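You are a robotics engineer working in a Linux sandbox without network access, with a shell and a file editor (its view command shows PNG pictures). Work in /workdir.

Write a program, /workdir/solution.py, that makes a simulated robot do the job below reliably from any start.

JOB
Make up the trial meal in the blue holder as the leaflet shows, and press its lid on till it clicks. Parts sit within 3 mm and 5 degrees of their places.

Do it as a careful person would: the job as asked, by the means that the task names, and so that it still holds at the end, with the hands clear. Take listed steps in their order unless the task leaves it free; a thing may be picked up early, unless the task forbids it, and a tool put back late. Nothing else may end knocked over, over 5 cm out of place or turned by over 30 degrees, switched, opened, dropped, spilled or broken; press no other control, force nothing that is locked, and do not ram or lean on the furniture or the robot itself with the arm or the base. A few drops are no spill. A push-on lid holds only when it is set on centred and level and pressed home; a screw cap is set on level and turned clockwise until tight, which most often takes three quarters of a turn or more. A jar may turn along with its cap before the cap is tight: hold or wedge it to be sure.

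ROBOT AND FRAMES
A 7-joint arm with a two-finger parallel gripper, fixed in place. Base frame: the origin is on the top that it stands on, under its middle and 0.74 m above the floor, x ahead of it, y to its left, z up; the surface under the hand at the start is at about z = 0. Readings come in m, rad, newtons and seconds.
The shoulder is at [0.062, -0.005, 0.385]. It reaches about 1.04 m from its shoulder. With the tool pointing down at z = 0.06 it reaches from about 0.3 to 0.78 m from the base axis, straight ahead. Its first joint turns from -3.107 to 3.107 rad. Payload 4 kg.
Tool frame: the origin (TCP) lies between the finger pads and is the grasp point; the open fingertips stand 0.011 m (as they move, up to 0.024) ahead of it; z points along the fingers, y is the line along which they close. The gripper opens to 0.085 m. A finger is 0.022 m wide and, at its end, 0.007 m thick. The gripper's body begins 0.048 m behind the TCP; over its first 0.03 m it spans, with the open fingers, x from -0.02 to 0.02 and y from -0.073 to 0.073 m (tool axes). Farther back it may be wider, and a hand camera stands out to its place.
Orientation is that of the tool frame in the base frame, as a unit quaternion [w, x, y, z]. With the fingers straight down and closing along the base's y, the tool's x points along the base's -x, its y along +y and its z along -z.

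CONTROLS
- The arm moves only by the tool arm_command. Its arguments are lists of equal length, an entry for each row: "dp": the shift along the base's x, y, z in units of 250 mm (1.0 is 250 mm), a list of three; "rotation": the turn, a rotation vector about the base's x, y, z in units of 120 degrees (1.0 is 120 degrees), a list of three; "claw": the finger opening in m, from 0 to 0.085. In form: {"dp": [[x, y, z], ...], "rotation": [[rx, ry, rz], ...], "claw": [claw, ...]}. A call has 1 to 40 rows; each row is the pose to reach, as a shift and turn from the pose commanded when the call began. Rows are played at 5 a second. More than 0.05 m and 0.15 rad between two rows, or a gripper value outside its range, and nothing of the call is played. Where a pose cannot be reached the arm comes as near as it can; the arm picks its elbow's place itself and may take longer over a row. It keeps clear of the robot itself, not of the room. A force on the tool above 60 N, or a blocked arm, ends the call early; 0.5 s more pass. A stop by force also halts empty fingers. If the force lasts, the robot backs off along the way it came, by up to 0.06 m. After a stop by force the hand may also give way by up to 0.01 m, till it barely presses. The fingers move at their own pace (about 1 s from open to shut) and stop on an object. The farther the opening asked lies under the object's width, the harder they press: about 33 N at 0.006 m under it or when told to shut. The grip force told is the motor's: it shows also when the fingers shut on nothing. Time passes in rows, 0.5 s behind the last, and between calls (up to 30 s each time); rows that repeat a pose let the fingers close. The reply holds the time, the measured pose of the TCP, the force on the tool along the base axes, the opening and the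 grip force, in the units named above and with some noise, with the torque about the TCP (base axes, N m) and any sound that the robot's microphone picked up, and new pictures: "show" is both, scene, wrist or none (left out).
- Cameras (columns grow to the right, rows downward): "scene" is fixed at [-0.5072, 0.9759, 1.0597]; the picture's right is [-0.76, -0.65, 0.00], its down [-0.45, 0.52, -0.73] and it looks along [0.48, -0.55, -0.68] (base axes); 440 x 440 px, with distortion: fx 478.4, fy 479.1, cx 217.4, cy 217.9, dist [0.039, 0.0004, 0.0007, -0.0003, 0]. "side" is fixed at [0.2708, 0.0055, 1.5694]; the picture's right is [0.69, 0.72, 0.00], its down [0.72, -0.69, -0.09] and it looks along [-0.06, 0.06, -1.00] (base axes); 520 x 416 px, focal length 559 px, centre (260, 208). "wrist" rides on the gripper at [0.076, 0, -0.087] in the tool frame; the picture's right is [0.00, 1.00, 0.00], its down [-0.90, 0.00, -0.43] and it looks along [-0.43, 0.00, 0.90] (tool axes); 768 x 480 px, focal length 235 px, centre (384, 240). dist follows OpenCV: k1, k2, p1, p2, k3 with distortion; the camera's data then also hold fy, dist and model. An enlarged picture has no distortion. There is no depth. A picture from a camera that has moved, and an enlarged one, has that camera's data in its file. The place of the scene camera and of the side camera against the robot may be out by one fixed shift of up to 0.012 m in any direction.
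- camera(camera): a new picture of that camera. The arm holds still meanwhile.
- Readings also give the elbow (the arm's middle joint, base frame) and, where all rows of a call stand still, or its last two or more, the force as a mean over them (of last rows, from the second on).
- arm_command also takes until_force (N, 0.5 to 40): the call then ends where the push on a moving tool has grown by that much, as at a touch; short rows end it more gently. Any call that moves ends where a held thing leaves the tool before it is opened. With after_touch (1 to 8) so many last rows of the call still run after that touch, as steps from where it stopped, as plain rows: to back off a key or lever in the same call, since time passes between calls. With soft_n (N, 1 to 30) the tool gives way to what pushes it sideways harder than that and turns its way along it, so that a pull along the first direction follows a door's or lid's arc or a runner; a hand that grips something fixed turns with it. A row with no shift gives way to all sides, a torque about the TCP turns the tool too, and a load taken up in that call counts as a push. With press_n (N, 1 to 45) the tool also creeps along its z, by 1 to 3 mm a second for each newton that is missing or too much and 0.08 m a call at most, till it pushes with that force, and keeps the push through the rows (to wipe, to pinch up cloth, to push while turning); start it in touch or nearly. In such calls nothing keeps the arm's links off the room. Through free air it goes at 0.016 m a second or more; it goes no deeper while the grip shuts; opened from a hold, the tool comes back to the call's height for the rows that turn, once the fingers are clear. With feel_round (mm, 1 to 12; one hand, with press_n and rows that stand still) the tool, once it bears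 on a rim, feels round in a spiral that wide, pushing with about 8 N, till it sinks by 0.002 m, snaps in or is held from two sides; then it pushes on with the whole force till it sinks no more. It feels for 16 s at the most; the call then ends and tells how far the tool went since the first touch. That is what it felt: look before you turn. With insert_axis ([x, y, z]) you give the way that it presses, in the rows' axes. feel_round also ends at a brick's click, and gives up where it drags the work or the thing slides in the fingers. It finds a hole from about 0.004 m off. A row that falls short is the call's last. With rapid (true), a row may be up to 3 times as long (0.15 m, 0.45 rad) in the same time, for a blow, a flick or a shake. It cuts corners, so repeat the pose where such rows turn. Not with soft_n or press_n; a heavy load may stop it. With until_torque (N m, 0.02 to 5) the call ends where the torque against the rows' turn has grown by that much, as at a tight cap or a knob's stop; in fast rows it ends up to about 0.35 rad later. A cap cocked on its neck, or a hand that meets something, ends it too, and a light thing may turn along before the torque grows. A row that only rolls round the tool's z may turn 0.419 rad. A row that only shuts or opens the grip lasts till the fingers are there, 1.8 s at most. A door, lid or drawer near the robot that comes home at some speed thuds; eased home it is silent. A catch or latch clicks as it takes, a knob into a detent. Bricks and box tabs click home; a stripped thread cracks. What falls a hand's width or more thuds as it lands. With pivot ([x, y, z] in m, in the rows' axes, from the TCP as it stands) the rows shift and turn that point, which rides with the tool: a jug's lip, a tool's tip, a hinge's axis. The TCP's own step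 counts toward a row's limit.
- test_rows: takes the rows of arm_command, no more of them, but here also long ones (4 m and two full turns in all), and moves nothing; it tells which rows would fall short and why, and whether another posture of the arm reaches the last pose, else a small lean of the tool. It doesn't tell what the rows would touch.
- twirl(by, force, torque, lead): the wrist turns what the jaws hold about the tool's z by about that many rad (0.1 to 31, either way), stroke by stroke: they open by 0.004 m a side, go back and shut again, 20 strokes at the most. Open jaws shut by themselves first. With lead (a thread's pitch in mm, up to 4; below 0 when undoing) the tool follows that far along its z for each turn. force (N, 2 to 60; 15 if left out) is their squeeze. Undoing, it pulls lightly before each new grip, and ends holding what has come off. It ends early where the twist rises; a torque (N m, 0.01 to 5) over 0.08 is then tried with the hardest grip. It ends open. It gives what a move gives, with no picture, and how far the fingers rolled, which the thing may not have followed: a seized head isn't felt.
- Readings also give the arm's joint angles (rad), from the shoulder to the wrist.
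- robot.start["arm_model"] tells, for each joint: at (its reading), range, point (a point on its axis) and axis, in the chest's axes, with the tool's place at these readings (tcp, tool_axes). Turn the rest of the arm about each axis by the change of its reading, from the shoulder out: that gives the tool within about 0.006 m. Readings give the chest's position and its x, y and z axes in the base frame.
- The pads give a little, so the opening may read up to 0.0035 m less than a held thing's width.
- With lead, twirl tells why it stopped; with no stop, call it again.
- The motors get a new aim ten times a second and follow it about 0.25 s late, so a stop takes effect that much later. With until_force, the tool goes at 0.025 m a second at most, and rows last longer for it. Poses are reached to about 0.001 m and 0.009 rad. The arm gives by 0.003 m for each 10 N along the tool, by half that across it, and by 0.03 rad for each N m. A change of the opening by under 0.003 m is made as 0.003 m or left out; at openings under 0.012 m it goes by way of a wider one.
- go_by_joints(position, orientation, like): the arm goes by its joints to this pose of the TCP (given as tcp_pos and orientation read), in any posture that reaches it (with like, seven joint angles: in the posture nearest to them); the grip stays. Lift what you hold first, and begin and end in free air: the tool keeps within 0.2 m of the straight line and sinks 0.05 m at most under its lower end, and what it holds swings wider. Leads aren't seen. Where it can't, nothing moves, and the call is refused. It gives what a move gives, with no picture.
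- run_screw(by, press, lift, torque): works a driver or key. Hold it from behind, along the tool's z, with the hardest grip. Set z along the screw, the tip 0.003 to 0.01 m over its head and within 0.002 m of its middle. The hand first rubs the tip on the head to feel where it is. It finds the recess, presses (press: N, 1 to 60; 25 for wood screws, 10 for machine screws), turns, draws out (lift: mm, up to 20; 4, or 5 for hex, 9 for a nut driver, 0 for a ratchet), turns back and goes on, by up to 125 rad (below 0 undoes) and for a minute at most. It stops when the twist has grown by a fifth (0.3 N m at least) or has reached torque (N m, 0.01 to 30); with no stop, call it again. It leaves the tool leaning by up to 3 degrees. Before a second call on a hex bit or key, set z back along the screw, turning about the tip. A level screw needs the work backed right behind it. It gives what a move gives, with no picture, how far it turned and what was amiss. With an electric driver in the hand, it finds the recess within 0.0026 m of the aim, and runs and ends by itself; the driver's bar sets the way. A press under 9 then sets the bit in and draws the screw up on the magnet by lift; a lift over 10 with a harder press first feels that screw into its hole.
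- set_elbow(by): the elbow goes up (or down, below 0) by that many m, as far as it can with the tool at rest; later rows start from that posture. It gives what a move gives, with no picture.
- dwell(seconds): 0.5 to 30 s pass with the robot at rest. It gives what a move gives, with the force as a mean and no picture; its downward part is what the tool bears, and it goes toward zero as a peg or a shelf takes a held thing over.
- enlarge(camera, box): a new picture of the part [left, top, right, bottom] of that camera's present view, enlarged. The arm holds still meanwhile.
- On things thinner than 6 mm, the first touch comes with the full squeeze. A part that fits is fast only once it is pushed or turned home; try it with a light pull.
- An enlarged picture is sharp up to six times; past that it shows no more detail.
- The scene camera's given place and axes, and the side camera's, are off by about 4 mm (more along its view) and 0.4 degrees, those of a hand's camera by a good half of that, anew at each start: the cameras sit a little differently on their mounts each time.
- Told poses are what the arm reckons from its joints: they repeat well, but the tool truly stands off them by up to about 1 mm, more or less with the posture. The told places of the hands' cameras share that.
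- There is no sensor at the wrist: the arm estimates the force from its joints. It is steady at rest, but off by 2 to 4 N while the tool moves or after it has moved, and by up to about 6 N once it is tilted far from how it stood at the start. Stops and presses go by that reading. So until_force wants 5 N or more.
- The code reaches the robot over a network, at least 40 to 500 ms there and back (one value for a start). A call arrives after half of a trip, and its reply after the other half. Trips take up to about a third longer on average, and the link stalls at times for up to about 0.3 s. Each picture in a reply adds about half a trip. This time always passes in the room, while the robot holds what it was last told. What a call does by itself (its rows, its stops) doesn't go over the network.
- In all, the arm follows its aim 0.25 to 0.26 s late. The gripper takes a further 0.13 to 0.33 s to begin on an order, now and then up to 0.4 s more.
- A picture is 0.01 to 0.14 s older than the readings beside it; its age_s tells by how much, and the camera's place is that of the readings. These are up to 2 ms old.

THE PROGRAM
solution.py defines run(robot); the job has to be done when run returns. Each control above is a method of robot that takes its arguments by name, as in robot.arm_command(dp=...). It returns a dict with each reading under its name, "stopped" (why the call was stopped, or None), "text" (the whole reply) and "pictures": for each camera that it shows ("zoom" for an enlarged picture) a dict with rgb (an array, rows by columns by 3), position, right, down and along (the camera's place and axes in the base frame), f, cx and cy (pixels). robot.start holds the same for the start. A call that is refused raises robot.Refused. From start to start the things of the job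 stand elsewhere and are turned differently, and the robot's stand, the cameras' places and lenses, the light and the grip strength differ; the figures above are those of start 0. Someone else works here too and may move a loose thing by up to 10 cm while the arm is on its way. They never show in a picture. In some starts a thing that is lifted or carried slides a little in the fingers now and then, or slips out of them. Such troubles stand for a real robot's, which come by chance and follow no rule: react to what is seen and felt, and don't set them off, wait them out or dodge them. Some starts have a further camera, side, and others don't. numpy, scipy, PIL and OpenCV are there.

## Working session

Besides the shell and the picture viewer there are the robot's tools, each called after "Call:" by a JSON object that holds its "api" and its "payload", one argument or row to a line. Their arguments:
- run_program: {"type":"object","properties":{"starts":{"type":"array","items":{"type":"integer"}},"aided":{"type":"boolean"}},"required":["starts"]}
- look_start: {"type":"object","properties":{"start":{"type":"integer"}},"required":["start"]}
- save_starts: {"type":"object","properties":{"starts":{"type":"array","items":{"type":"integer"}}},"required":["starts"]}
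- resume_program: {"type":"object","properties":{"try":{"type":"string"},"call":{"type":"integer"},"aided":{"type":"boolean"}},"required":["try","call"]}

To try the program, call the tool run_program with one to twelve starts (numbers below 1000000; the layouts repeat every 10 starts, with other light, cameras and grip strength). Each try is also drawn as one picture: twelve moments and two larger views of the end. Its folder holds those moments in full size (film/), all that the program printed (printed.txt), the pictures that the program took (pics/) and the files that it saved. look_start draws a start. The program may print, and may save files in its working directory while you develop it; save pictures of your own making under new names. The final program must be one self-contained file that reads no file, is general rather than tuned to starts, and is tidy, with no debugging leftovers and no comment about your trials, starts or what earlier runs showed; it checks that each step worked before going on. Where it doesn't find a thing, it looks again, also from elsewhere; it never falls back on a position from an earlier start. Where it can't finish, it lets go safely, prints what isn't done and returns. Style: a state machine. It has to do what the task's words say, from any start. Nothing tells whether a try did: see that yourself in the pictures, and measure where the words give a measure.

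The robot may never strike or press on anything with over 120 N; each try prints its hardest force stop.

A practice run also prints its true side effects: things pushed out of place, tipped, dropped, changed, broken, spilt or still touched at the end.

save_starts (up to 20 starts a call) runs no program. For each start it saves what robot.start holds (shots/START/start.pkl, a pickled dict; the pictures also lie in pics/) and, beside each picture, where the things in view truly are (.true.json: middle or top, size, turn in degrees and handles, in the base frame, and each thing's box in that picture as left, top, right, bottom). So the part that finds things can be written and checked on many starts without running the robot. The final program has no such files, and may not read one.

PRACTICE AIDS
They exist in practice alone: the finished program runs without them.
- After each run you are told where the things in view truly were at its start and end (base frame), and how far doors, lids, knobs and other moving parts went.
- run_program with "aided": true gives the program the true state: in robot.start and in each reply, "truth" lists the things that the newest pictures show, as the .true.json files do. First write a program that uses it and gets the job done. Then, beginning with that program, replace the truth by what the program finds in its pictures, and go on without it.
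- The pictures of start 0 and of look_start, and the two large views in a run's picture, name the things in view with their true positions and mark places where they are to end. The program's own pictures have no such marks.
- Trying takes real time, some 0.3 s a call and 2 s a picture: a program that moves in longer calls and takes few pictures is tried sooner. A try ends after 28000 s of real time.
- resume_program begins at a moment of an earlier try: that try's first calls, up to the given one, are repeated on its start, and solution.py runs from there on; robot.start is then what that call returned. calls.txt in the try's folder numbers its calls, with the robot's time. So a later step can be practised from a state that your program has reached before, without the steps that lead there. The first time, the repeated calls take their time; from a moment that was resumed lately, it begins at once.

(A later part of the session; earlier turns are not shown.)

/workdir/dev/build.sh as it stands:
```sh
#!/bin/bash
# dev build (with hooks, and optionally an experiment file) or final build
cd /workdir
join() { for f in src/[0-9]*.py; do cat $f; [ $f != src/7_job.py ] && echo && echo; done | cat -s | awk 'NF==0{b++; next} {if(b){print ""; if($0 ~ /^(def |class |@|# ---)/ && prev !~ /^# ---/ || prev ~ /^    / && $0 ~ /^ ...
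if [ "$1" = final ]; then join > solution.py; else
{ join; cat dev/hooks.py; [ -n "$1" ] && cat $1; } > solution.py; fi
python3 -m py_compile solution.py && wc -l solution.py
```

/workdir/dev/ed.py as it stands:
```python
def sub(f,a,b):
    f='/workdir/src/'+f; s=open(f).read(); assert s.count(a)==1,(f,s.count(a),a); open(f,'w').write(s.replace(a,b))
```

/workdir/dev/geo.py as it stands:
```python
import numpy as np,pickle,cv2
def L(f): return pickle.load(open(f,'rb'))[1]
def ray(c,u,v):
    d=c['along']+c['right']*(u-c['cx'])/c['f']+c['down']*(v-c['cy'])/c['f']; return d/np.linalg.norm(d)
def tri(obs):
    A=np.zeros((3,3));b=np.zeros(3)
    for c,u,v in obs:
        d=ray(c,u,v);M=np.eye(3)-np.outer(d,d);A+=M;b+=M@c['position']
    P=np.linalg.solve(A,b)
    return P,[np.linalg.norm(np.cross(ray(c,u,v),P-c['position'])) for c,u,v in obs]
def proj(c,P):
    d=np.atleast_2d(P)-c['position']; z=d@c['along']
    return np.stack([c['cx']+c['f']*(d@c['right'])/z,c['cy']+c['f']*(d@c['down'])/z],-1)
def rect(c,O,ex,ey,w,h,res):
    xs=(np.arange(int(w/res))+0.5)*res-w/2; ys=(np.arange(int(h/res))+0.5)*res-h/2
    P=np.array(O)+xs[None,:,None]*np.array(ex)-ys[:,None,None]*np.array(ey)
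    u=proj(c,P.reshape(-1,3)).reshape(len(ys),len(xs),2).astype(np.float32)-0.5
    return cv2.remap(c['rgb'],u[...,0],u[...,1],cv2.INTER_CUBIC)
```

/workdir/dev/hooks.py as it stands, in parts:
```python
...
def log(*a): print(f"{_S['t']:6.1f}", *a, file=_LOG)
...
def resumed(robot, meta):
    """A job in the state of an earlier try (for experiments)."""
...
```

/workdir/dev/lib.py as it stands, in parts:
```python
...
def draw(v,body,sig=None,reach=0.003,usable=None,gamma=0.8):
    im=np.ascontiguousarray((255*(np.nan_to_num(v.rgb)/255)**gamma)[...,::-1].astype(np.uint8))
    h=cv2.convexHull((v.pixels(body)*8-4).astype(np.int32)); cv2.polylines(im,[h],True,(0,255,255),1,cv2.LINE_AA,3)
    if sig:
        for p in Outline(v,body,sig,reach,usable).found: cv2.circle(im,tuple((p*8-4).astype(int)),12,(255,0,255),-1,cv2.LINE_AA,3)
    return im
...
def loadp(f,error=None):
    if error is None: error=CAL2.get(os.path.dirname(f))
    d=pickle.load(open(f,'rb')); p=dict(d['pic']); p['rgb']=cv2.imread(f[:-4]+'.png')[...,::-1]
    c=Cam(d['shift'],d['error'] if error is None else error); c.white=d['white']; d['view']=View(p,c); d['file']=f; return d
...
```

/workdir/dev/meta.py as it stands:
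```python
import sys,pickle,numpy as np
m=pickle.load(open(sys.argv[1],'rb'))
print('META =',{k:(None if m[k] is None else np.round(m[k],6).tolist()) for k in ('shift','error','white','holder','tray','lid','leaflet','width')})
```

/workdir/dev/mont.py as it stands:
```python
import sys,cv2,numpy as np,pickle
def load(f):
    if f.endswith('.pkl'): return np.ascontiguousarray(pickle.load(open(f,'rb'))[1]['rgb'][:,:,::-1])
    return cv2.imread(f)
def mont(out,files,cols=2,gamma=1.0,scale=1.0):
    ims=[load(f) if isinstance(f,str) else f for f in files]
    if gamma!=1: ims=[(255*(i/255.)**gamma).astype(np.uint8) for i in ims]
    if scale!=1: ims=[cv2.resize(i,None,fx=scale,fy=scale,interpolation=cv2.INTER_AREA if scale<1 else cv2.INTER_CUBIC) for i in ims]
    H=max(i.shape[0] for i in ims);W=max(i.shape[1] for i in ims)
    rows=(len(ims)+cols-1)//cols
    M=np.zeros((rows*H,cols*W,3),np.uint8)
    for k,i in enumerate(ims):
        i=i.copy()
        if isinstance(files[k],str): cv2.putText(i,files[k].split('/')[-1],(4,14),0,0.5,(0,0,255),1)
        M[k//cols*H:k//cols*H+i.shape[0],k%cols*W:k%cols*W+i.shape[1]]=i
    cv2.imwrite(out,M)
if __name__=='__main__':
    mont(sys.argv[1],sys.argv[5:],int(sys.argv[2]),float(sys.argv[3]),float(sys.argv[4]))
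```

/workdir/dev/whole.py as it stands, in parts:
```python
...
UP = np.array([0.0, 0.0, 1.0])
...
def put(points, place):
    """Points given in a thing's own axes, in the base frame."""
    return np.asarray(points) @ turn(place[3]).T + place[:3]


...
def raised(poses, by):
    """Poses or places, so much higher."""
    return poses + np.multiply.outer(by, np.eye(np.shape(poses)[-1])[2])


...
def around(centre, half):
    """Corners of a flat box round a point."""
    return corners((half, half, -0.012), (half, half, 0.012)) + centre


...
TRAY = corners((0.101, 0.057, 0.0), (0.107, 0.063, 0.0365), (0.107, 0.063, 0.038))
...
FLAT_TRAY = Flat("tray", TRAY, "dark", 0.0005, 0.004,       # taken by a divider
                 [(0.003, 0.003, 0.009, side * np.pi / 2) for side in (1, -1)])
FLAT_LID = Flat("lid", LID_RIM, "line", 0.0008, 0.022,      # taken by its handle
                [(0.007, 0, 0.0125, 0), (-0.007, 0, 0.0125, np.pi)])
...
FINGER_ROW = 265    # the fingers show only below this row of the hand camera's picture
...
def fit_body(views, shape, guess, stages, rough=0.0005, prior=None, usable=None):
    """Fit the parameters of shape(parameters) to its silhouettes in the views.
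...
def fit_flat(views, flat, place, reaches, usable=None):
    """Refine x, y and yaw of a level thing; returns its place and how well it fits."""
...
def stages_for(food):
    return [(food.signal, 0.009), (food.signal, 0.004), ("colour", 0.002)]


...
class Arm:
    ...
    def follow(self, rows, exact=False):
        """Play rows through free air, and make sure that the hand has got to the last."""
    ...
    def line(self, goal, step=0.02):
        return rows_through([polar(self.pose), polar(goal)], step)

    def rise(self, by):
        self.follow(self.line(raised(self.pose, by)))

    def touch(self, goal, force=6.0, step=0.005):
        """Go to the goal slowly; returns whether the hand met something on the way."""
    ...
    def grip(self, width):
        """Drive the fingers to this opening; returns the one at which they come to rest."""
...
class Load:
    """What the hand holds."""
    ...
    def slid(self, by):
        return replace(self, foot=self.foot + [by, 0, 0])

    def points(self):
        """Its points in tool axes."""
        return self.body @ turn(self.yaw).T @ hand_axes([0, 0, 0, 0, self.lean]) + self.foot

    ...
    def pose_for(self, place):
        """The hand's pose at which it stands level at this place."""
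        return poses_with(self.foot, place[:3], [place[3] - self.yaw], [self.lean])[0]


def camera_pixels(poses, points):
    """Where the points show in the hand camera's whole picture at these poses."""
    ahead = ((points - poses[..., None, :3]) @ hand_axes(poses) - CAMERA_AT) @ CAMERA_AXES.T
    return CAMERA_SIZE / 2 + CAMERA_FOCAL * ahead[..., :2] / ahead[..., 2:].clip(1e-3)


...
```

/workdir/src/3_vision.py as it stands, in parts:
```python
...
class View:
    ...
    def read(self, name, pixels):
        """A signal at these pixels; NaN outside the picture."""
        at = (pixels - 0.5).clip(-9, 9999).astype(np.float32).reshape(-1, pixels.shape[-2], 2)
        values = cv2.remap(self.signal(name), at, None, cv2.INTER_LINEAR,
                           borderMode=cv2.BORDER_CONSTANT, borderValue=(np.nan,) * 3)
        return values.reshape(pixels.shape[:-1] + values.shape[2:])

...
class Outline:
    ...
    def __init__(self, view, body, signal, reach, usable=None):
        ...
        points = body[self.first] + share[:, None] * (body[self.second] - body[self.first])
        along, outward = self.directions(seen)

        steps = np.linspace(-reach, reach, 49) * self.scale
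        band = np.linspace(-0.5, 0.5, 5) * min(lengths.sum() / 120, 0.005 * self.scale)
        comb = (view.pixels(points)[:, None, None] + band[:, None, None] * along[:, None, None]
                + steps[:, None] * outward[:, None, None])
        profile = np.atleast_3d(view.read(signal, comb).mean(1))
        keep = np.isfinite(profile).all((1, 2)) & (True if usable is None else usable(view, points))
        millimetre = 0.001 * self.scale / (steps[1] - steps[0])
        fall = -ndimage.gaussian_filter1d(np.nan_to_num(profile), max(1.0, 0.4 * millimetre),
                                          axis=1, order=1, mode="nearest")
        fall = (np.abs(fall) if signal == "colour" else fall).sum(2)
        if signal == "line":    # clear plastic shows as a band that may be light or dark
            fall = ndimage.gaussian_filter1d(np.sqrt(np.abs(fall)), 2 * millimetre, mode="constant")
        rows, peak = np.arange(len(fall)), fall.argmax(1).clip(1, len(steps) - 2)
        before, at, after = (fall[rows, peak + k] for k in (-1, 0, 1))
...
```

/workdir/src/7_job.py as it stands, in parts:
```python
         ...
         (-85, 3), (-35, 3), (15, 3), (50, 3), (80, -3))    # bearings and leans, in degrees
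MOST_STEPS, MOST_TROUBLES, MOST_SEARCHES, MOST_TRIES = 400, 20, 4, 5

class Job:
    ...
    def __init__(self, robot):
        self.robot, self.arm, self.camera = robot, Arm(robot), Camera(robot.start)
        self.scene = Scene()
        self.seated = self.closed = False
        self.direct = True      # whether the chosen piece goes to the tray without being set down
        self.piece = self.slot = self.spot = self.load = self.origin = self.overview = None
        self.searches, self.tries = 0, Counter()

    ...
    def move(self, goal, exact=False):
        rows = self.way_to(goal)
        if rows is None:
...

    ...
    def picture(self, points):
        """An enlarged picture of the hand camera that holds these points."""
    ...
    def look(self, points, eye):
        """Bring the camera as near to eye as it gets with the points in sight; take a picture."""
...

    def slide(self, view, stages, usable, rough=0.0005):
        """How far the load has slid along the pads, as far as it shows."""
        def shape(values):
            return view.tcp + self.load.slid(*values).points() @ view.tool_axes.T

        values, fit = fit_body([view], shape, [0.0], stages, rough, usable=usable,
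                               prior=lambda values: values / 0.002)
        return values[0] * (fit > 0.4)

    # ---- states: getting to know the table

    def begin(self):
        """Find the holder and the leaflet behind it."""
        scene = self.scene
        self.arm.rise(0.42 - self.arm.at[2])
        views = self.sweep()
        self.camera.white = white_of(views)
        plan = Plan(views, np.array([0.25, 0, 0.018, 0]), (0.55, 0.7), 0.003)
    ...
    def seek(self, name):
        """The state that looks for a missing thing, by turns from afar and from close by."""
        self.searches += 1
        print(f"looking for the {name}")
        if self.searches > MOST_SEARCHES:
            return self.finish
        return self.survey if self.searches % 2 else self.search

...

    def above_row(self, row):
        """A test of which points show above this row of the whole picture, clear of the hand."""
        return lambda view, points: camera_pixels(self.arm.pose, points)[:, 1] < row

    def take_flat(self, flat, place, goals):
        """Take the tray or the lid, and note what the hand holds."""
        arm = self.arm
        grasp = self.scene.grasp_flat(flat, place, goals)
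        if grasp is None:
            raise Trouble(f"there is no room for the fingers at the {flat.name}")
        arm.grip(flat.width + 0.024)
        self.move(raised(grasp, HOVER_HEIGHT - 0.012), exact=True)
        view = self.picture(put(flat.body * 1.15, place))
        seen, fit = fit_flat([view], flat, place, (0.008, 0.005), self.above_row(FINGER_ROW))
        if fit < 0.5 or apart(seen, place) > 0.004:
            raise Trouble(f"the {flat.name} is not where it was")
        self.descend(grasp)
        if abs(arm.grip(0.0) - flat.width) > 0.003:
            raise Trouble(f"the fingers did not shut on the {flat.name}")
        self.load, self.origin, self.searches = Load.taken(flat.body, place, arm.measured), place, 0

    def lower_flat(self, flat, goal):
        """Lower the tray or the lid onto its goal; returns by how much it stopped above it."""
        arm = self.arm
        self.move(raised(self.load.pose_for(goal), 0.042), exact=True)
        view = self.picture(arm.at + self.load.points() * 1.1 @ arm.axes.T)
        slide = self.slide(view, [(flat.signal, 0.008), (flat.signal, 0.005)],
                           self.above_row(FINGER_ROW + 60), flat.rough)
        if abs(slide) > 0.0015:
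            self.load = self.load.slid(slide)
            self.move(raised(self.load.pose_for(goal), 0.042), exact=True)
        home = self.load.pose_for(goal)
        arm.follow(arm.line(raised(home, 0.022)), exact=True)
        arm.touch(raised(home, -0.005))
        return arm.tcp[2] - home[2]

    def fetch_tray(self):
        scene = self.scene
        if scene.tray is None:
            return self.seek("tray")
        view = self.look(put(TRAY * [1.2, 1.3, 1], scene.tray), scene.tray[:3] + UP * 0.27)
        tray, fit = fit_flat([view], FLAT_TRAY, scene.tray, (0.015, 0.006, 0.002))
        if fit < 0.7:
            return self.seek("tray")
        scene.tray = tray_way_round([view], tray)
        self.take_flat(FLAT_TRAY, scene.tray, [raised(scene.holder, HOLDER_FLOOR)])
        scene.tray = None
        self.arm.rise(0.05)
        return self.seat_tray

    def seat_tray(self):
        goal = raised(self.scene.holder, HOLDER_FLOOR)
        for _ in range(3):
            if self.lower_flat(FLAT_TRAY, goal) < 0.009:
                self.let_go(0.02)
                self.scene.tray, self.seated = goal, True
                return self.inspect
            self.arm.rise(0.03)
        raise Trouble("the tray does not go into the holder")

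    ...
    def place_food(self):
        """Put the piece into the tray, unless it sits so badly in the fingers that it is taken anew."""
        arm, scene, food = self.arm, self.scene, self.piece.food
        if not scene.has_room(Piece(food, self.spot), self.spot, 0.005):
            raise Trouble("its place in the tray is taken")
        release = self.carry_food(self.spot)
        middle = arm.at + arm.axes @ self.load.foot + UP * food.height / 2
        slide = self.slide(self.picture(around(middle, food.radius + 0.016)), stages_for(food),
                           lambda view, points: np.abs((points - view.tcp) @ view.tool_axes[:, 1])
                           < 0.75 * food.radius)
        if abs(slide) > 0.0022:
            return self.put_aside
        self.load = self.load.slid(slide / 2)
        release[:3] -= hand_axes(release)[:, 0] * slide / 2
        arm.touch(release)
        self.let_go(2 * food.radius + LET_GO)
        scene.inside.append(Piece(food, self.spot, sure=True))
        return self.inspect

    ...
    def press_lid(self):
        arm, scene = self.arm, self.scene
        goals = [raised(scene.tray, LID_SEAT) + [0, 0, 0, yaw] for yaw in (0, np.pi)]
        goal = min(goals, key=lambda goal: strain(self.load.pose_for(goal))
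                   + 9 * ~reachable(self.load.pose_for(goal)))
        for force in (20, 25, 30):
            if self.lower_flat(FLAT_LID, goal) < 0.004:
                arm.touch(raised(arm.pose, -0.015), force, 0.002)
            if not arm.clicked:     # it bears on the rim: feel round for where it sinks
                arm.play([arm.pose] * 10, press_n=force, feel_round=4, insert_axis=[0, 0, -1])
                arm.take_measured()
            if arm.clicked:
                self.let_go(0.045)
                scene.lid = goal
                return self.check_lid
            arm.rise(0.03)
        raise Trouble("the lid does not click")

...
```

View /workdir/v/b18.png

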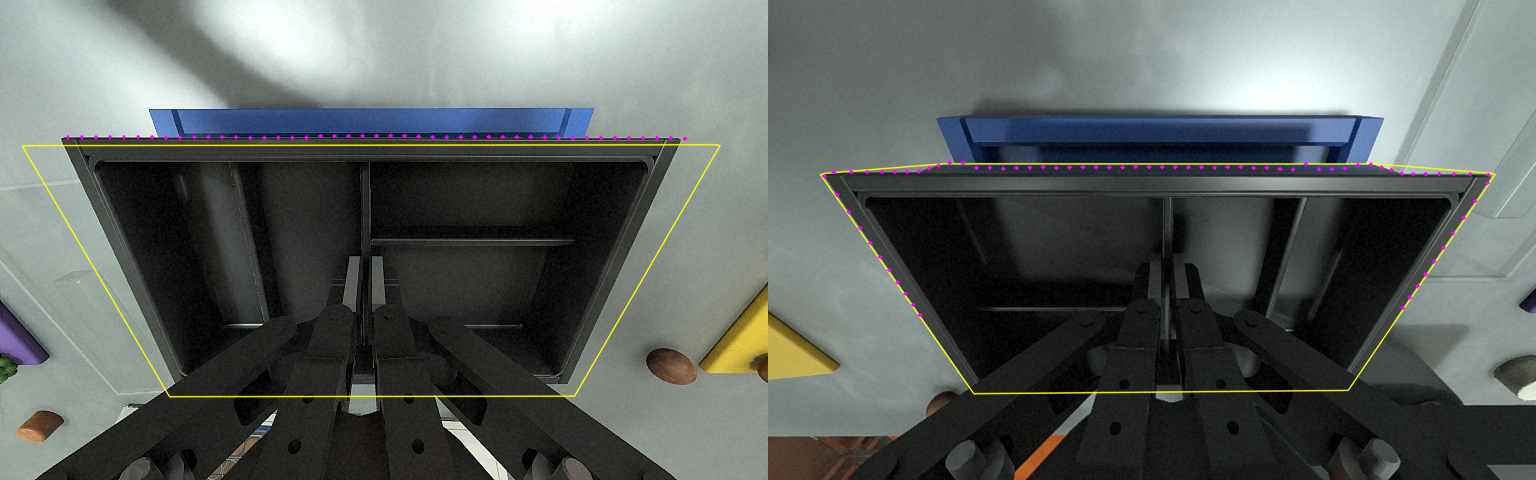

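```bash
cd /workdir/dev; cat > b19.py <<'E'
from lib import *
ims=[]
for r in sorted(glob.glob('/workdir/runs/01[6-9]_start*')+glob.glob('/workdir/runs/02[01]_start*')):
    for f in sorted(glob.glob(r+'/p*_seat_tray.pkl')+glob.glob(r+'/p*_press_lid.pkl')):
        flat=FLAT_TRAY if 'seat' in f else FLAT_LID
        d=loadp(f); v=d['view']; load=Load(flat.body,*d['load']); us=lambda view,p:camera_pixels(d['pose'],p)[:,1]<FINGER_ROW+(60 if 0 else 30)
        t=next((t for t in d['truth'] or [] if flat.name in t['name']),None); c=v.tcp+v.tool_axes@load.foot+UP*(0.019 if flat is FLAT_TRAY else 0.0125)
        out=[]
        for reaches in ((0.016,0.008,0.004),(0.02,0.01,0.005)):
            shape=lambda x:v.tcp+load.slid(x[0]).points()@v.tool_axes.T-UP*x[1]
            val,fit=fit_body([v],shape,[0.0,0.0],[(flat.signal,k) for k in reaches],flat.rough,usable=us,prior=lambda x:x/[0.002,0.006]); out.append(((val*1000).round(1).tolist(),round(float(fit),2)))
        print(r[-11:],f[-19:-4],'true',t and (((t['centre']-c)@v.tool_axes*1000).round(1),t['tilt']),out)
        if r[-2:]=='42' and flat is FLAT_LID: ims.append(draw(v,shape(val),'line',0.005,us))
mont('/workdir/v/b19.png',ims[:2],2,1,1)
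E
python3 b19.py; grep -A22 "STATE press_lid" ../runs/021_start42/log.txt | sed -E 's/q \[[^]]*\]//' | cut -c1-190
```

```text
016_start40 p0054_seat_tray true (array([ 1.1, -0.3,  0.5]), 0) [([-1.1, 1.5], 0.85), ([-1.1, 1.5], 0.85)]
016_start40 p0628_press_lid true (array([0.8, 0.2, 0.1]), 0) [([0.8, -3.2], 0.97), ([0.7, -3.3], 0.96)]
016_start41 p0058_seat_tray true (array([1.3, 0.6, 0.8]), 1) [([-1.2, -0.2], 1.0), ([-1.2, -0.2], 1.0)]
016_start41 p0711_press_lid true (array([0.9, 0.1, 5.4]), 1) [([-0.1, 0.6], 1.0), ([-0.1, 0.4], 0.9)]
016_start41 p0718_press_lid true (array([1.4, 0.1, 5.1]), 0) [([-0.6, -0.1], 0.92), ([-0.5, 0.1], 0.87)]
016_start41 p0728_press_lid true (array([ 1.1, -0.3,  5.1]), 0) [([-0.6, 0.2], 0.99), ([-0.5, 0.3], 0.88)]
016_start41 p0781_press_lid true (array([ 0. , -0.1,  0. ]), 0) [([-1.3, -4.5], 0.97), ([-1.3, -4.3], 0.88)]
016_start41 p0791_press_lid true (array([ 0.6, -0.1,  4.4]), 1) [([-0.6, -0.6], 0.95), ([-0.6, -0.4], 0.9)]
020_start40 p0044_press_lid true (array([-0.4,  0.2,  0.4]), 0) [([1.1, -4.7], 1.0), ([1.1, -4.3], 0.93)]
021_start42 p0050_seat_tray true (array([-0.6,  0.4, -0.1]), 0) [([-0.5, 0.5], 0.97), ([-0.5, 0.5], 0.97)]
021_start42 p0587_press_lid true (array([0.1, 0.1, 5.6]), 2) [([0.8, 1.3], 0.99), ([0.8, 1.5], 0.88)]
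021_start42 p0602_press_lid true (array([-1. ,  0.1,  4.5]), 1) [([-0.1, 0.1], 0.99), ([-0.1, 0.1], 0.95)]
021_start43 p0068_seat_tray true (array([-0. , -0.6, -0.1]), 0) [([0.3, 0.4], 1.0), ([0.3, 0.4], 1.0)]
021_start44 p0046_seat_tray true (array([-0.3,  0. ,  0.5]), 0) [([-2.1, 1.3], 0.69), ([-2.2, 1.4], 0.7)]
021_start45 p0053_seat_tray true (array([-0.1,  0.8, -0.5]), 0) [([0.5, 0.9], 0.72), ([0.5, 0.9], 0.72)]
021_start45 p0511_press_lid true (array([-0.1, -0.7, -0.3]), 0) [([-2.1, 0.9], 0.96), ([-2.1, 0.8], 0.91)]
021_start46 p0054_seat_tray true (array([ 0.3, -0.1,  6.1]), 2) [([1.9, 9.5], 0.58), ([1.9, 9.5], 0.58)]
021_start46 p0688_press_lid true (array([-0.1, -0.5, -0.9]), 0) [([-1.8, 1.3], 1.0), ([-1.8, 1.3], 0.85)]
021_start47 p0052_seat_tray true (array([ 0.2, -0.9, -0.1]), 0) [([-0.2, 0.4], 1.0), ([-0.2, 0.4], 1.0)]
021_start47 p0619_press_lid true (array([-1.1,  0.1,  0.4]), 0) [([0.3, 0.1], 0.99), ([0.3, -0.0], 0.95)]
021_start49 p0050_seat_tray true (array([ 1. ,  0.2, -0.1]), 0) [([1.0, 0.8], 0.46), ([0.8, 0.8], 0.57)]
021_start49 p0402_press_lid true (array([-0.3,  0.2,  0.7]), 0) [([-2.5, 2.5], 1.0), ([-2.5, 2.3], 0.99)]
021_start50 p0047_seat_tray true (array([-0.8,  0.5,  0.4]), 0) [([-1.7, 0.6], 0.85), ([-1.7, 0.6], 0.85)]
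021_start51 p0055_seat_tray true (array([-0.4,  0.2, -0.2]), 0) [([0.3, 0.1], 1.0), ([0.3, 0.1], 1.0)]
021_start51 p0590_press_lid true (array([-0.5,  0.5, -0.2]), 0) [([1.3, -5.2], 1.0), ([1.3, -5.3], 0.92)]
1218.5 STATE press_lid 
1222.7   #582 arm 17  [0.2396, 0.2113, 0.121] w 0.022 37.0 F [-1.0, -1.2, -0.3]    
1223.6   #583 arm 1  [0.2395, 0.211, 0.1208] w 0.022 36.7 F [-1.1, -1.2, -0.2]    
1225.1   #584 arm 4  [0.2397, 0.2125, 0.1206] w 0.022 36.5 F [-0.8, -1.1, -0.4]    
1226.0   #585 arm 1  [0.2397, 0.2125, 0.1206] w 0.022 36.8 F [-0.7, -1.2, -0.4]    
1227.5   #586 arm 4  [0.2396, 0.2116, 0.1205] w 0.022 36.3 F [-0.3, -2.0, 0.5]    
1227.5   #587 PIC p0587_press_lid
1227.5    slide 0.6
1229.5   #588 arm 5  [0.24, 0.2111, 0.0973] w 0.022 36.8 F [-1.6, -0.5, 0.2]    
1230.5   #589 arm 1  [0.2399, 0.2111, 0.0973] w 0.022 37.0 F [-1.6, -0.4, 0.2]    
1232.0   #590 arm 4  [0.2395, 0.2121, 0.097] w 0.022 36.7 F [-1.8, -0.7, -0.7]    
1232.8   #591 arm 1  [0.2395, 0.2121, 0.0971] w 0.022 37.4 F [-1.8, -0.6, -0.8]    
1234.3   #592 arm 4  [0.2402, 0.2111, 0.0982] w 0.022 37.3 F [-1.8, -0.5, -0.7]    
1235.3   #593 arm 1  [0.2402, 0.2111, 0.0981] w 0.022 37.1 F [-1.8, -0.5, -0.6]    
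1237.0   #594 arm 6 {'until_force': 6.0} [0.2401, 0.2116, 0.0824] w 0.022 37.0 F [-0.3, -0.3, 1.9]  stopped in row 5: the force on the tool changed by as much as was aske  
1237.0    lower_flat 7.0
1254.3   #595 arm 10 {'press_n': 20, 'feel_round': 4, 'insert_axis': [0, 0, -1]} [0.2394, 0.2106, 0.0809] w 0.022 37.1 F [-1.3, 1.4, 10.6]    
1256.0   #596 arm 5  [0.2382, 0.2095, 0.108] w 0.022 37.6 F [-2.2, 0.6, 1.5]    
1256.9   #597 arm 1  [0.2382, 0.2095, 0.108] w 0.022 36.5 F [-2.2, 0.5, 1.4]    
1258.5   #598 arm 4  [0.2397, 0.2111, 0.1109] w 0.022 36.4 F [-1.2, -0.4, 2.0]    
1260.0   #599 arm 4  [0.2403, 0.2123, 0.1208] w 0.022 36.8 F [0.9, -0.4, 1.7]    
1260.9   #600 arm 1  [0.2402, 0.2121, 0.1207] w 0.022 37.0 F [0.8, -0.6, 1.6]    
1262.4   #601 arm 4  [0.2401, 0.2116, 0.1205] w 0.022 36.5 F [-1.3, -0.1, 1.9]    
```

View /workdir/v/b19.png

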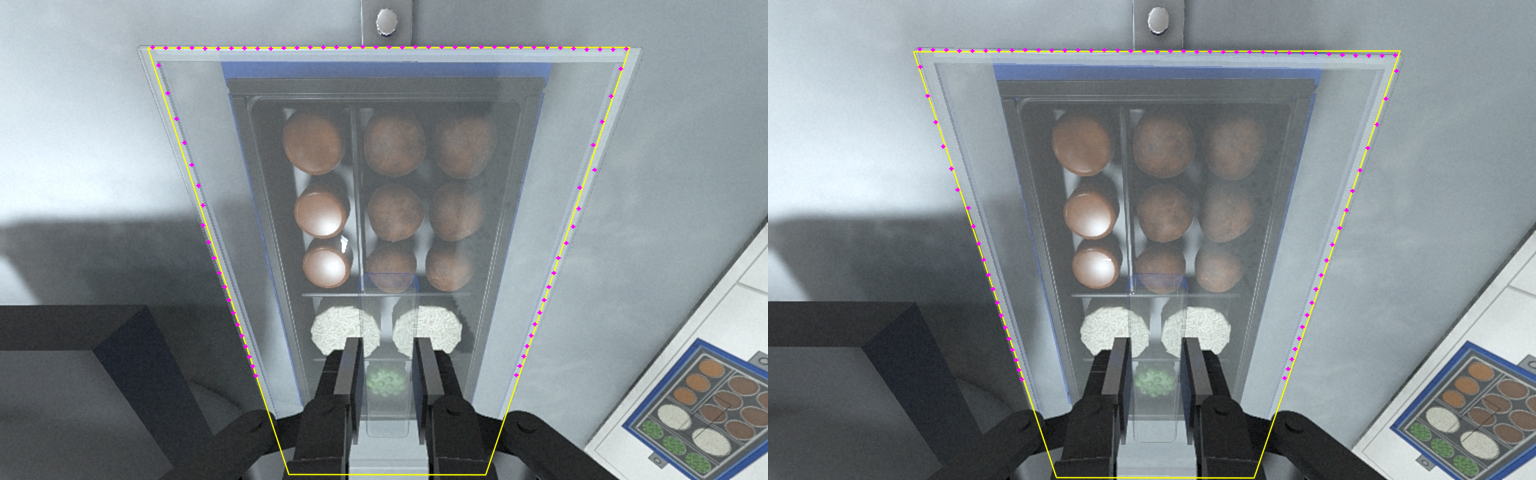

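```bash
cd /workdir/dev; grep -A42 "STATE press_lid" ../runs/021_start42/log.txt | tail -20| sed -E 's/q \[[^]]*\]//' | cut -c1-190; grep -n "" ../runs/021_start42/calls.txt | sed -n '590,597p' | cut -c1-200; for r in 45 46 47 49 51; do grep -A3 "lower_flat" ../runs/021_start$r/log.txt | tail -4 | sed -E 's/q \[[^]]*\]//' | cut -c1-190; done; python3 meta.py ../runs/021_start42/p0587_press_lid.pkl; python3 -c "
import pickle; print(pickle.load(open('/workdir/runs/021_start42/p0587_press_lid.pkl','rb'))['load'])"
```

```text
1254.3   #595 arm 10 {'press_n': 20, 'feel_round': 4, 'insert_axis': [0, 0, -1]} [0.2394, 0.2106, 0.0809] w 0.022 37.1 F [-1.3, 1.4, 10.6]    
1256.0   #596 arm 5  [0.2382, 0.2095, 0.108] w 0.022 37.6 F [-2.2, 0.6, 1.5]    
1256.9   #597 arm 1  [0.2382, 0.2095, 0.108] w 0.022 36.5 F [-2.2, 0.5, 1.4]    
1258.5   #598 arm 4  [0.2397, 0.2111, 0.1109] w 0.022 36.4 F [-1.2, -0.4, 2.0]    
1260.0   #599 arm 4  [0.2403, 0.2123, 0.1208] w 0.022 36.8 F [0.9, -0.4, 1.7]    
1260.9   #600 arm 1  [0.2402, 0.2121, 0.1207] w 0.022 37.0 F [0.8, -0.6, 1.6]    
1262.4   #601 arm 4  [0.2401, 0.2116, 0.1205] w 0.022 36.5 F [-1.3, -0.1, 1.9]    
1262.4   #602 PIC p0602_press_lid
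1262.4    slide -0.1
1264.4   #603 arm 5  [0.2394, 0.2114, 0.0972] w 0.022 37.0 F [-0.8, -0.1, 1.0]    
1266.3   #604 arm 6 {'until_force': 6.0} [0.2396, 0.2115, 0.0815] w 0.022 36.8 F [0.0, -1.3, 1.7]  stopped in row 5: the force on the tool changed by as much as was aske  
1266.3    lower_flat 6.1
1274.9   #605 arm 10 {'press_n': 25, 'feel_round': 4, 'insert_axis': [0, 0, -1]} [0.2387, 0.2123, 0.0796] w 0.022 36.9 F [-1.9, -1.0, 2.6]  stopped in row 10: it sank and bears again, or is 
1276.2   #606 arm 3  [0.2387, 0.2135, 0.0809] w 0.0448 0.0 F [-2.2, -0.4, 2.3]    
1277.7   #607 arm 4  [0.2389, 0.2129, 0.0925] w 0.0448 0.1 F [-1.6, 0.2, 0.1]    
1277.7 STATE check_lid 
1281.6   #608 arm 16  [0.315, 0.2019, 0.2031] w 0.0448 0.0 F [0.0, -0.7, 0.5]    
1281.6   #609 PIC p0609_check_lid
1281.6 STATE finish 
1283.3   #610 arm 3  [0.3149, 0.2019, 0.2029] w 0.0448 0.1 F [0.0, -0.8, 0.4]    
590:590 1232.0 s arm_command
591:591 1232.8 s arm_command
592:592 1234.3 s arm_command
593:593 1235.3 s arm_command
594:594 1237.0 s arm_command
595:595 1254.3 s arm_command
596:596 1256.0 s arm_command
597:597 1256.9 s arm_command
1213.6    lower_flat 1.6
1215.7   #525 arm 8 {'until_force': 20} [0.3878, 0.0497, 0.0766] w 0.0219 24.9 F [-1.1, -0.3, 3.3]  stopped in row 6: the force on the tool changed by as much as was aske snap 
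1217.8   #526 arm 3  [0.3878, 0.0497, 0.0765] w 0.0453 0.1 F [0.0, -0.2, 1.6]    
1219.5   #527 arm 4  [0.3875, 0.0501, 0.0912] w 0.0447 0.0 F [0.8, 0.2, -0.4]    
1672.5    lower_flat 0.9
1674.5   #702 arm 8 {'until_force': 20} [0.3869, 0.0485, 0.0751] w 0.0219 32.9 F [-2.3, -0.8, 1.4]  stopped in row 6: the force on the tool changed by as much as was aske snap 
1675.8   #703 arm 3  [0.3869, 0.0485, 0.0751] w 0.0449 0.0 F [-1.3, -0.2, 0.1]    
1677.3   #704 arm 4  [0.3878, 0.0484, 0.0909] w 0.0449 0.1 F [-0.8, 0.2, -1.7]    
1652.5    lower_flat 1.7
1654.6   #624 arm 8 {'until_force': 20} [0.3187, -0.0217, 0.0747] w 0.0221 34.1 F [1.5, -1.6, 1.7]  stopped in row 6: the force on the tool changed by as much as was aske snap 
1656.1   #625 arm 3  [0.3188, -0.0217, 0.0747] w 0.0449 0.0 F [1.8, -1.3, 0.2]    
1657.7   #626 arm 4  [0.3188, -0.0218, 0.0917] w 0.0449 0.1 F [1.6, -1.0, 0.9]    
 847.7    lower_flat 1.6
 849.5   #416 arm 8 {'until_force': 20} [0.3888, 0.0504, 0.0759] w 0.022 21.0 F [-2.1, -0.9, 0.5]  stopped in row 6: the force on the tool changed by as much as was aske snap 
 851.4   #417 arm 3  [0.3902, 0.0505, 0.0756] w 0.0452 0.0 F [-0.1, 0.1, -1.4]    
 852.9   #418 arm 4  [0.3901, 0.0507, 0.0913] w 0.0452 0.0 F [0.2, 0.8, -3.3]    
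1138.3    lower_flat 0.9
1140.0   #594 arm 8 {'until_force': 20} [0.3185, -0.0228, 0.0748] w 0.022 22.5 F [-1.1, 0.2, 0.1]  stopped in row 6: the force on the tool changed by as much as was aske snap 
1141.2   #595 arm 3  [0.3177, -0.0239, 0.0748] w 0.0452 0.1 F [-2.9, 3.5, 1.0]    
1142.6   #596 arm 4  [0.3174, -0.0231, 0.0914] w 0.0452 0.0 F [-0.6, 0.8, -0.1]    
META = {'shift': [0.0006, 0.0004, -0.0], 'error': [-0.000683, -0.000915, 0.000315, 0.000607, 0.002112, 0.000286], 'white': [0.9254369735717773, 1.0194180011749268, 1.056041955947876], 'holder': [0.239888, 0.20119, 0.0, 4.708943], 'tray': [0.23964, 0.201444, 0.008, 4.711637], 'lid': None, 'leaflet': [0.473905, 0.196302, 0.0, 4.607669], 'width': 0.022}
(array([-0.00512598, -0.00019834,  0.03747813]), np.float64(6.283185307179587), np.float64(0.13962634015954636))
```

```bash
cd /workdir/dev; python3 - <<'E'
from ed import sub
s=open('/workdir/src/7_job.py').read()
a=s.index('    def above_row('); b=s.index('    def take_flat(')
s=s[:a]+s[b:]
a=s.index('    def lower_flat('); b=s.index('    def fetch_tray(')
s=s[:a]+'''    def lower_flat(self, goal):
        """Lower the tray or the lid onto its goal; returns by how much the hand stopped short."""
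        arm, home = self.arm, self.load.pose_for(goal)
        self.move(raised(home, 0.042))
        arm.follow(arm.line(raised(home, 0.026)), exact=True)
        arm.touch(raised(home, -0.005))
        return arm.tcp[2] - home[2]

'''+s[b:]
a=s.index('    def slide('); b=s.index('    # ---- states: getting to know')
s=s[:a]+'''    def slide(self):
        """How far the piece in the fingers seems to have slid along the pads."""
        arm, food = self.arm, self.piece.food
        middle = arm.at + arm.axes @ self.load.foot + UP * food.height / 2
        view = self.picture(around(middle, food.radius + 0.016))

        def shape(values):
            return view.tcp + self.load.slid(*values).points() @ view.tool_axes.T

        def between_pads(points):
            return np.abs((points - view.tcp) @ view.tool_axes[:, 1]) < 0.75 * food.radius

        values, fit = fit_body([view], shape, [0.0], stages_for(food), usable=between_pads,
                               prior=lambda values: values / 0.002)
        return values[0] * (fit > 0.4)

'''+s[b:]
open('/workdir/src/7_job.py','w').write(s)
sub('7_job.py','''        middle = arm.at + arm.axes @ self.load.foot + UP * food.height / 2
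        slide = self.slide(self.picture(around(middle, food.radius + 0.016)), stages_for(food),
                           lambda view, points: np.abs((points - view.tcp) @ view.tool_axes[:, 1])
                           < 0.75 * food.radius)
''','''        slide = self.slide()
''')
sub('7_job.py','''        seen, fit = fit_flat([view], flat, place, (0.008, 0.005), self.above_row(FINGER_ROW))
''','''        seen, fit = fit_flat([view], flat, place, (0.008, 0.005),
                             lambda points: camera_pixels(arm.pose, points)[:, 1] < FINGER_ROW)
''')
sub('3_vision.py','usable(view, points))','usable(points))')
sub('7_job.py','self.lower_flat(FLAT_TRAY, goal) < 0.009','self.lower_flat(goal) < 0.0105')
sub('7_job.py','self.lower_flat(FLAT_LID, goal)','self.lower_flat(goal)')
E
cat > e5.py <<'E'
META = {'shift': [0.0006, 0.0004, -0.0], 'error': [-0.000683, -0.000915, 0.000315, 0.000607, 0.002112, 0.000286], 'white': [0.9254369735717773, 1.0194180011749268, 1.056041955947876], 'holder': [0.239888, 0.20119, 0.0, 4.708943], 'tray': [0.23964, 0.201444, 0.008, 4.711637], 'lid': None, 'leaflet': [0.473905, 0.196302, 0.0, 4.607669], 'width': 0.0}
def show(j):
    o = j.robot.camera(camera='wrist'); log([ (t['name'], t['centre'], t['tilt'], t['yaw'], t['foot_top_z']) for t in o['truth'] if 'lid' in t['name'] or 'tray' in t['name']])
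def _run(robot):
    j = resumed(robot, META); c = j.scene; arm = j.arm
    show(j)
    arm.touch(raised(arm.pose, -0.015), 20, 0.002); show(j)
    if not arm.clicked:
        arm.touch(raised(arm.pose, -0.015), 32, 0.002); show(j)
    log('clicked', arm.clicked)
    arm.grip(0.045); arm.rise(0.05); show(j)
E
./build.sh dev/e5.py
```

```text
1842 solution.py
```

Call:
{"api": "resume_program", "payload": {
  "try": "021_start42",
  "call": 594,
  "aided": true
}}

```text
start 42: the program ran to its end; ended at 1244 s after 6 calls; force stops 0; side effects: meal peas broken; picture: runs/030_start42/film.png
truly, at the start (base frame, m): four-part tray middle [0.286, 0.447, 0.019], turned 178.0 degrees; frozen meatball middle [0.231, 0.649, 0.025], turned 173.0 degrees; frozen meatball middle [0.016, 0.365, 0.015], turned 79.0 degrees; frozen meatball middle [0.292, 0.761, 0.015], turned 179.0 degrees; frozen meatball middle [0.385, 0.564, 0.025], turned -144.0 degrees; frozen meatball middle [0.069, 0.685, 0.015], turned -170.0 degrees; frozen meatball middle [0.098, 0.362, 0.015], turned -135.0 degrees; gravy pellet middle [0.391, -0.15, 0.02], turned 131.0 degrees; gravy pellet middle [0.242, -0.145, 0.02], turned 177.0 degrees; gravy pellet middle [0.49, -0.17, 0.01], turned 18.0 degrees; rice portion middle [0.39, -0.252, 0.022], turned -135.0 degrees; rice portion middle [0.182, -0.162, 0.022], turned -23.0 degrees; pea portion middle [0.206, -0.347, 0.011], turned 173.0 degrees; pea portion middle [0.066, -0.181, 0.011], turned 144.0 degrees; pea portion middle [0.251, -0.289, 0.011], turned 35.0 degrees; clear lid middle [0.292, -0.039, 0.013], turned -3.0 degrees
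truly, at the end (base frame, m): four-part tray middle [0.24, 0.201, 0.027], turned -90.0 degrees; frozen meatball middle [0.278, 0.25, 0.027], turned 103.0 degrees; frozen meatball middle [0.278, 0.216, 0.027], turned -9.0 degrees; frozen meatball middle [0.244, 0.283, 0.027], turned -165.0 degrees; frozen meatball middle [0.245, 0.249, 0.027], turned -145.0 degrees; frozen meatball middle [0.244, 0.216, 0.027], turned 148.0 degrees; frozen meatball middle [0.278, 0.283, 0.027], turned 141.0 degrees; gravy pellet middle [0.204, 0.248, 0.021], turned 159.0 degrees; gravy pellet middle [0.204, 0.283, 0.021], turned -134.0 degrees; gravy pellet middle [0.204, 0.217, 0.021], turned 46.0 degrees; rice portion middle [0.267, 0.17, 0.024], turned -71.0 degrees; rice portion middle [0.213, 0.17, 0.024], turned 50.0 degrees; pea portion middle [0.24, 0.121, 0.023], turned -56.0 degrees; pea portion middle [0.204, 0.119, 0.023], turned -55.0 degrees; pea portion middle [0.277, 0.121, 0.023], turned -170.0 degrees; clear lid middle [0.24, 0.201, 0.052], turned 90.0 degrees
```

```bash
cd /workdir; grep -v PIC runs/030_start42/log.txt | sed -E 's/q \[[^]]*\]//' | cut -c1-230
```

```text
   0.0 [('four-part tray', [0.24, 0.2, 0.027], 0, -90.0, [0.008, 0.046]), ('clear lid', [0.24, 0.201, 0.053], 0, 90.0, [0.04, 0.065])]
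1239.6   #2 arm 8 {'until_force': 20} [0.2399, 0.2115, 0.0758] w 0.022 36.7 F [-0.7, 0.0, 2.5]  stopped in row 6: the force on the tool changed by as much as was aske snap 
1239.6 [('four-part tray', [0.24, 0.201, 0.027], 0, -90.0, [0.008, 0.046]), ('clear lid', [0.24, 0.201, 0.052], 0, 90.0, [0.039, 0.064])]
1239.6 clicked True
1241.7   #4 arm 3  [0.2398, 0.2115, 0.0758] w 0.0448 0.0 F [-1.1, 0.1, 0.6]    
1243.6   #5 arm 6  [0.2398, 0.212, 0.1257] w 0.0448 0.1 F [-2.6, 0.2, 0.6]    
1243.6 [('four-part tray', [0.24, 0.201, 0.027], 0, -90.0, [0.008, 0.046]), ('clear lid', [0.24, 0.201, 0.052], 0, 90.0, [0.039, 0.064])]
```

```bash
cd /workdir/dev; python3 - <<'E'
from ed import sub
sub('7_job.py','''            if self.lower_flat(goal) < 0.004:
                arm.touch(raised(arm.pose, -0.015), force, 0.002)
''','''            if self.lower_flat(goal) < 0.018:
                arm.touch(raised(arm.pose, -0.015), force, 0.002)
''')
sub('7_job.py','''        view = self.look(put(TRAY * [1.2, 1.3, 1], scene.tray), scene.tray[:3] + UP * 0.27)
        tray, fit = fit_flat([view], FLAT_TRAY, scene.tray, (0.005, 0.002))''','''        eye = put((SECOND_LOOKS[self.doubts], 0, 0.27), scene.tray)
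        view = self.look(put(TRAY * [1.2, 1.3, 1], scene.tray), eye)
        tray, fit = fit_flat([view], FLAT_TRAY, scene.tray, (0.005, 0.002))''')
sub('7_job.py','''            return self.finish
        if scene.lid is None:''','''            self.doubts += 1
            return self.inspect if self.doubts < len(SECOND_LOOKS) else self.finish
        if scene.lid is None:''')
sub('7_job.py','self.searches, self.tries = 0, Counter()','self.searches, self.doubts, self.tries = 0, 0, Counter()')
sub('7_job.py','MOST_STEPS, MOST_TROUBLES','SECOND_LOOKS = (0.0, 0.05, -0.05)       # from where along the tray to look again when in doubt\nMOST_STEPS, MOST_TROUBLES')
E
./build.sh; python3 fake.py 5
```

```text
1834 solution.py
The meal is made up and its lid is on.
5 14 rows 2329 calls 306 nudges 11 aside 0 m7/-18 m2/16 m3/-6 m0/-6 m2/0 m12/0 g0/8 g7/0 g9/0 r2/8 r1/0 p1/8 p1/4 p11/4 28s
```

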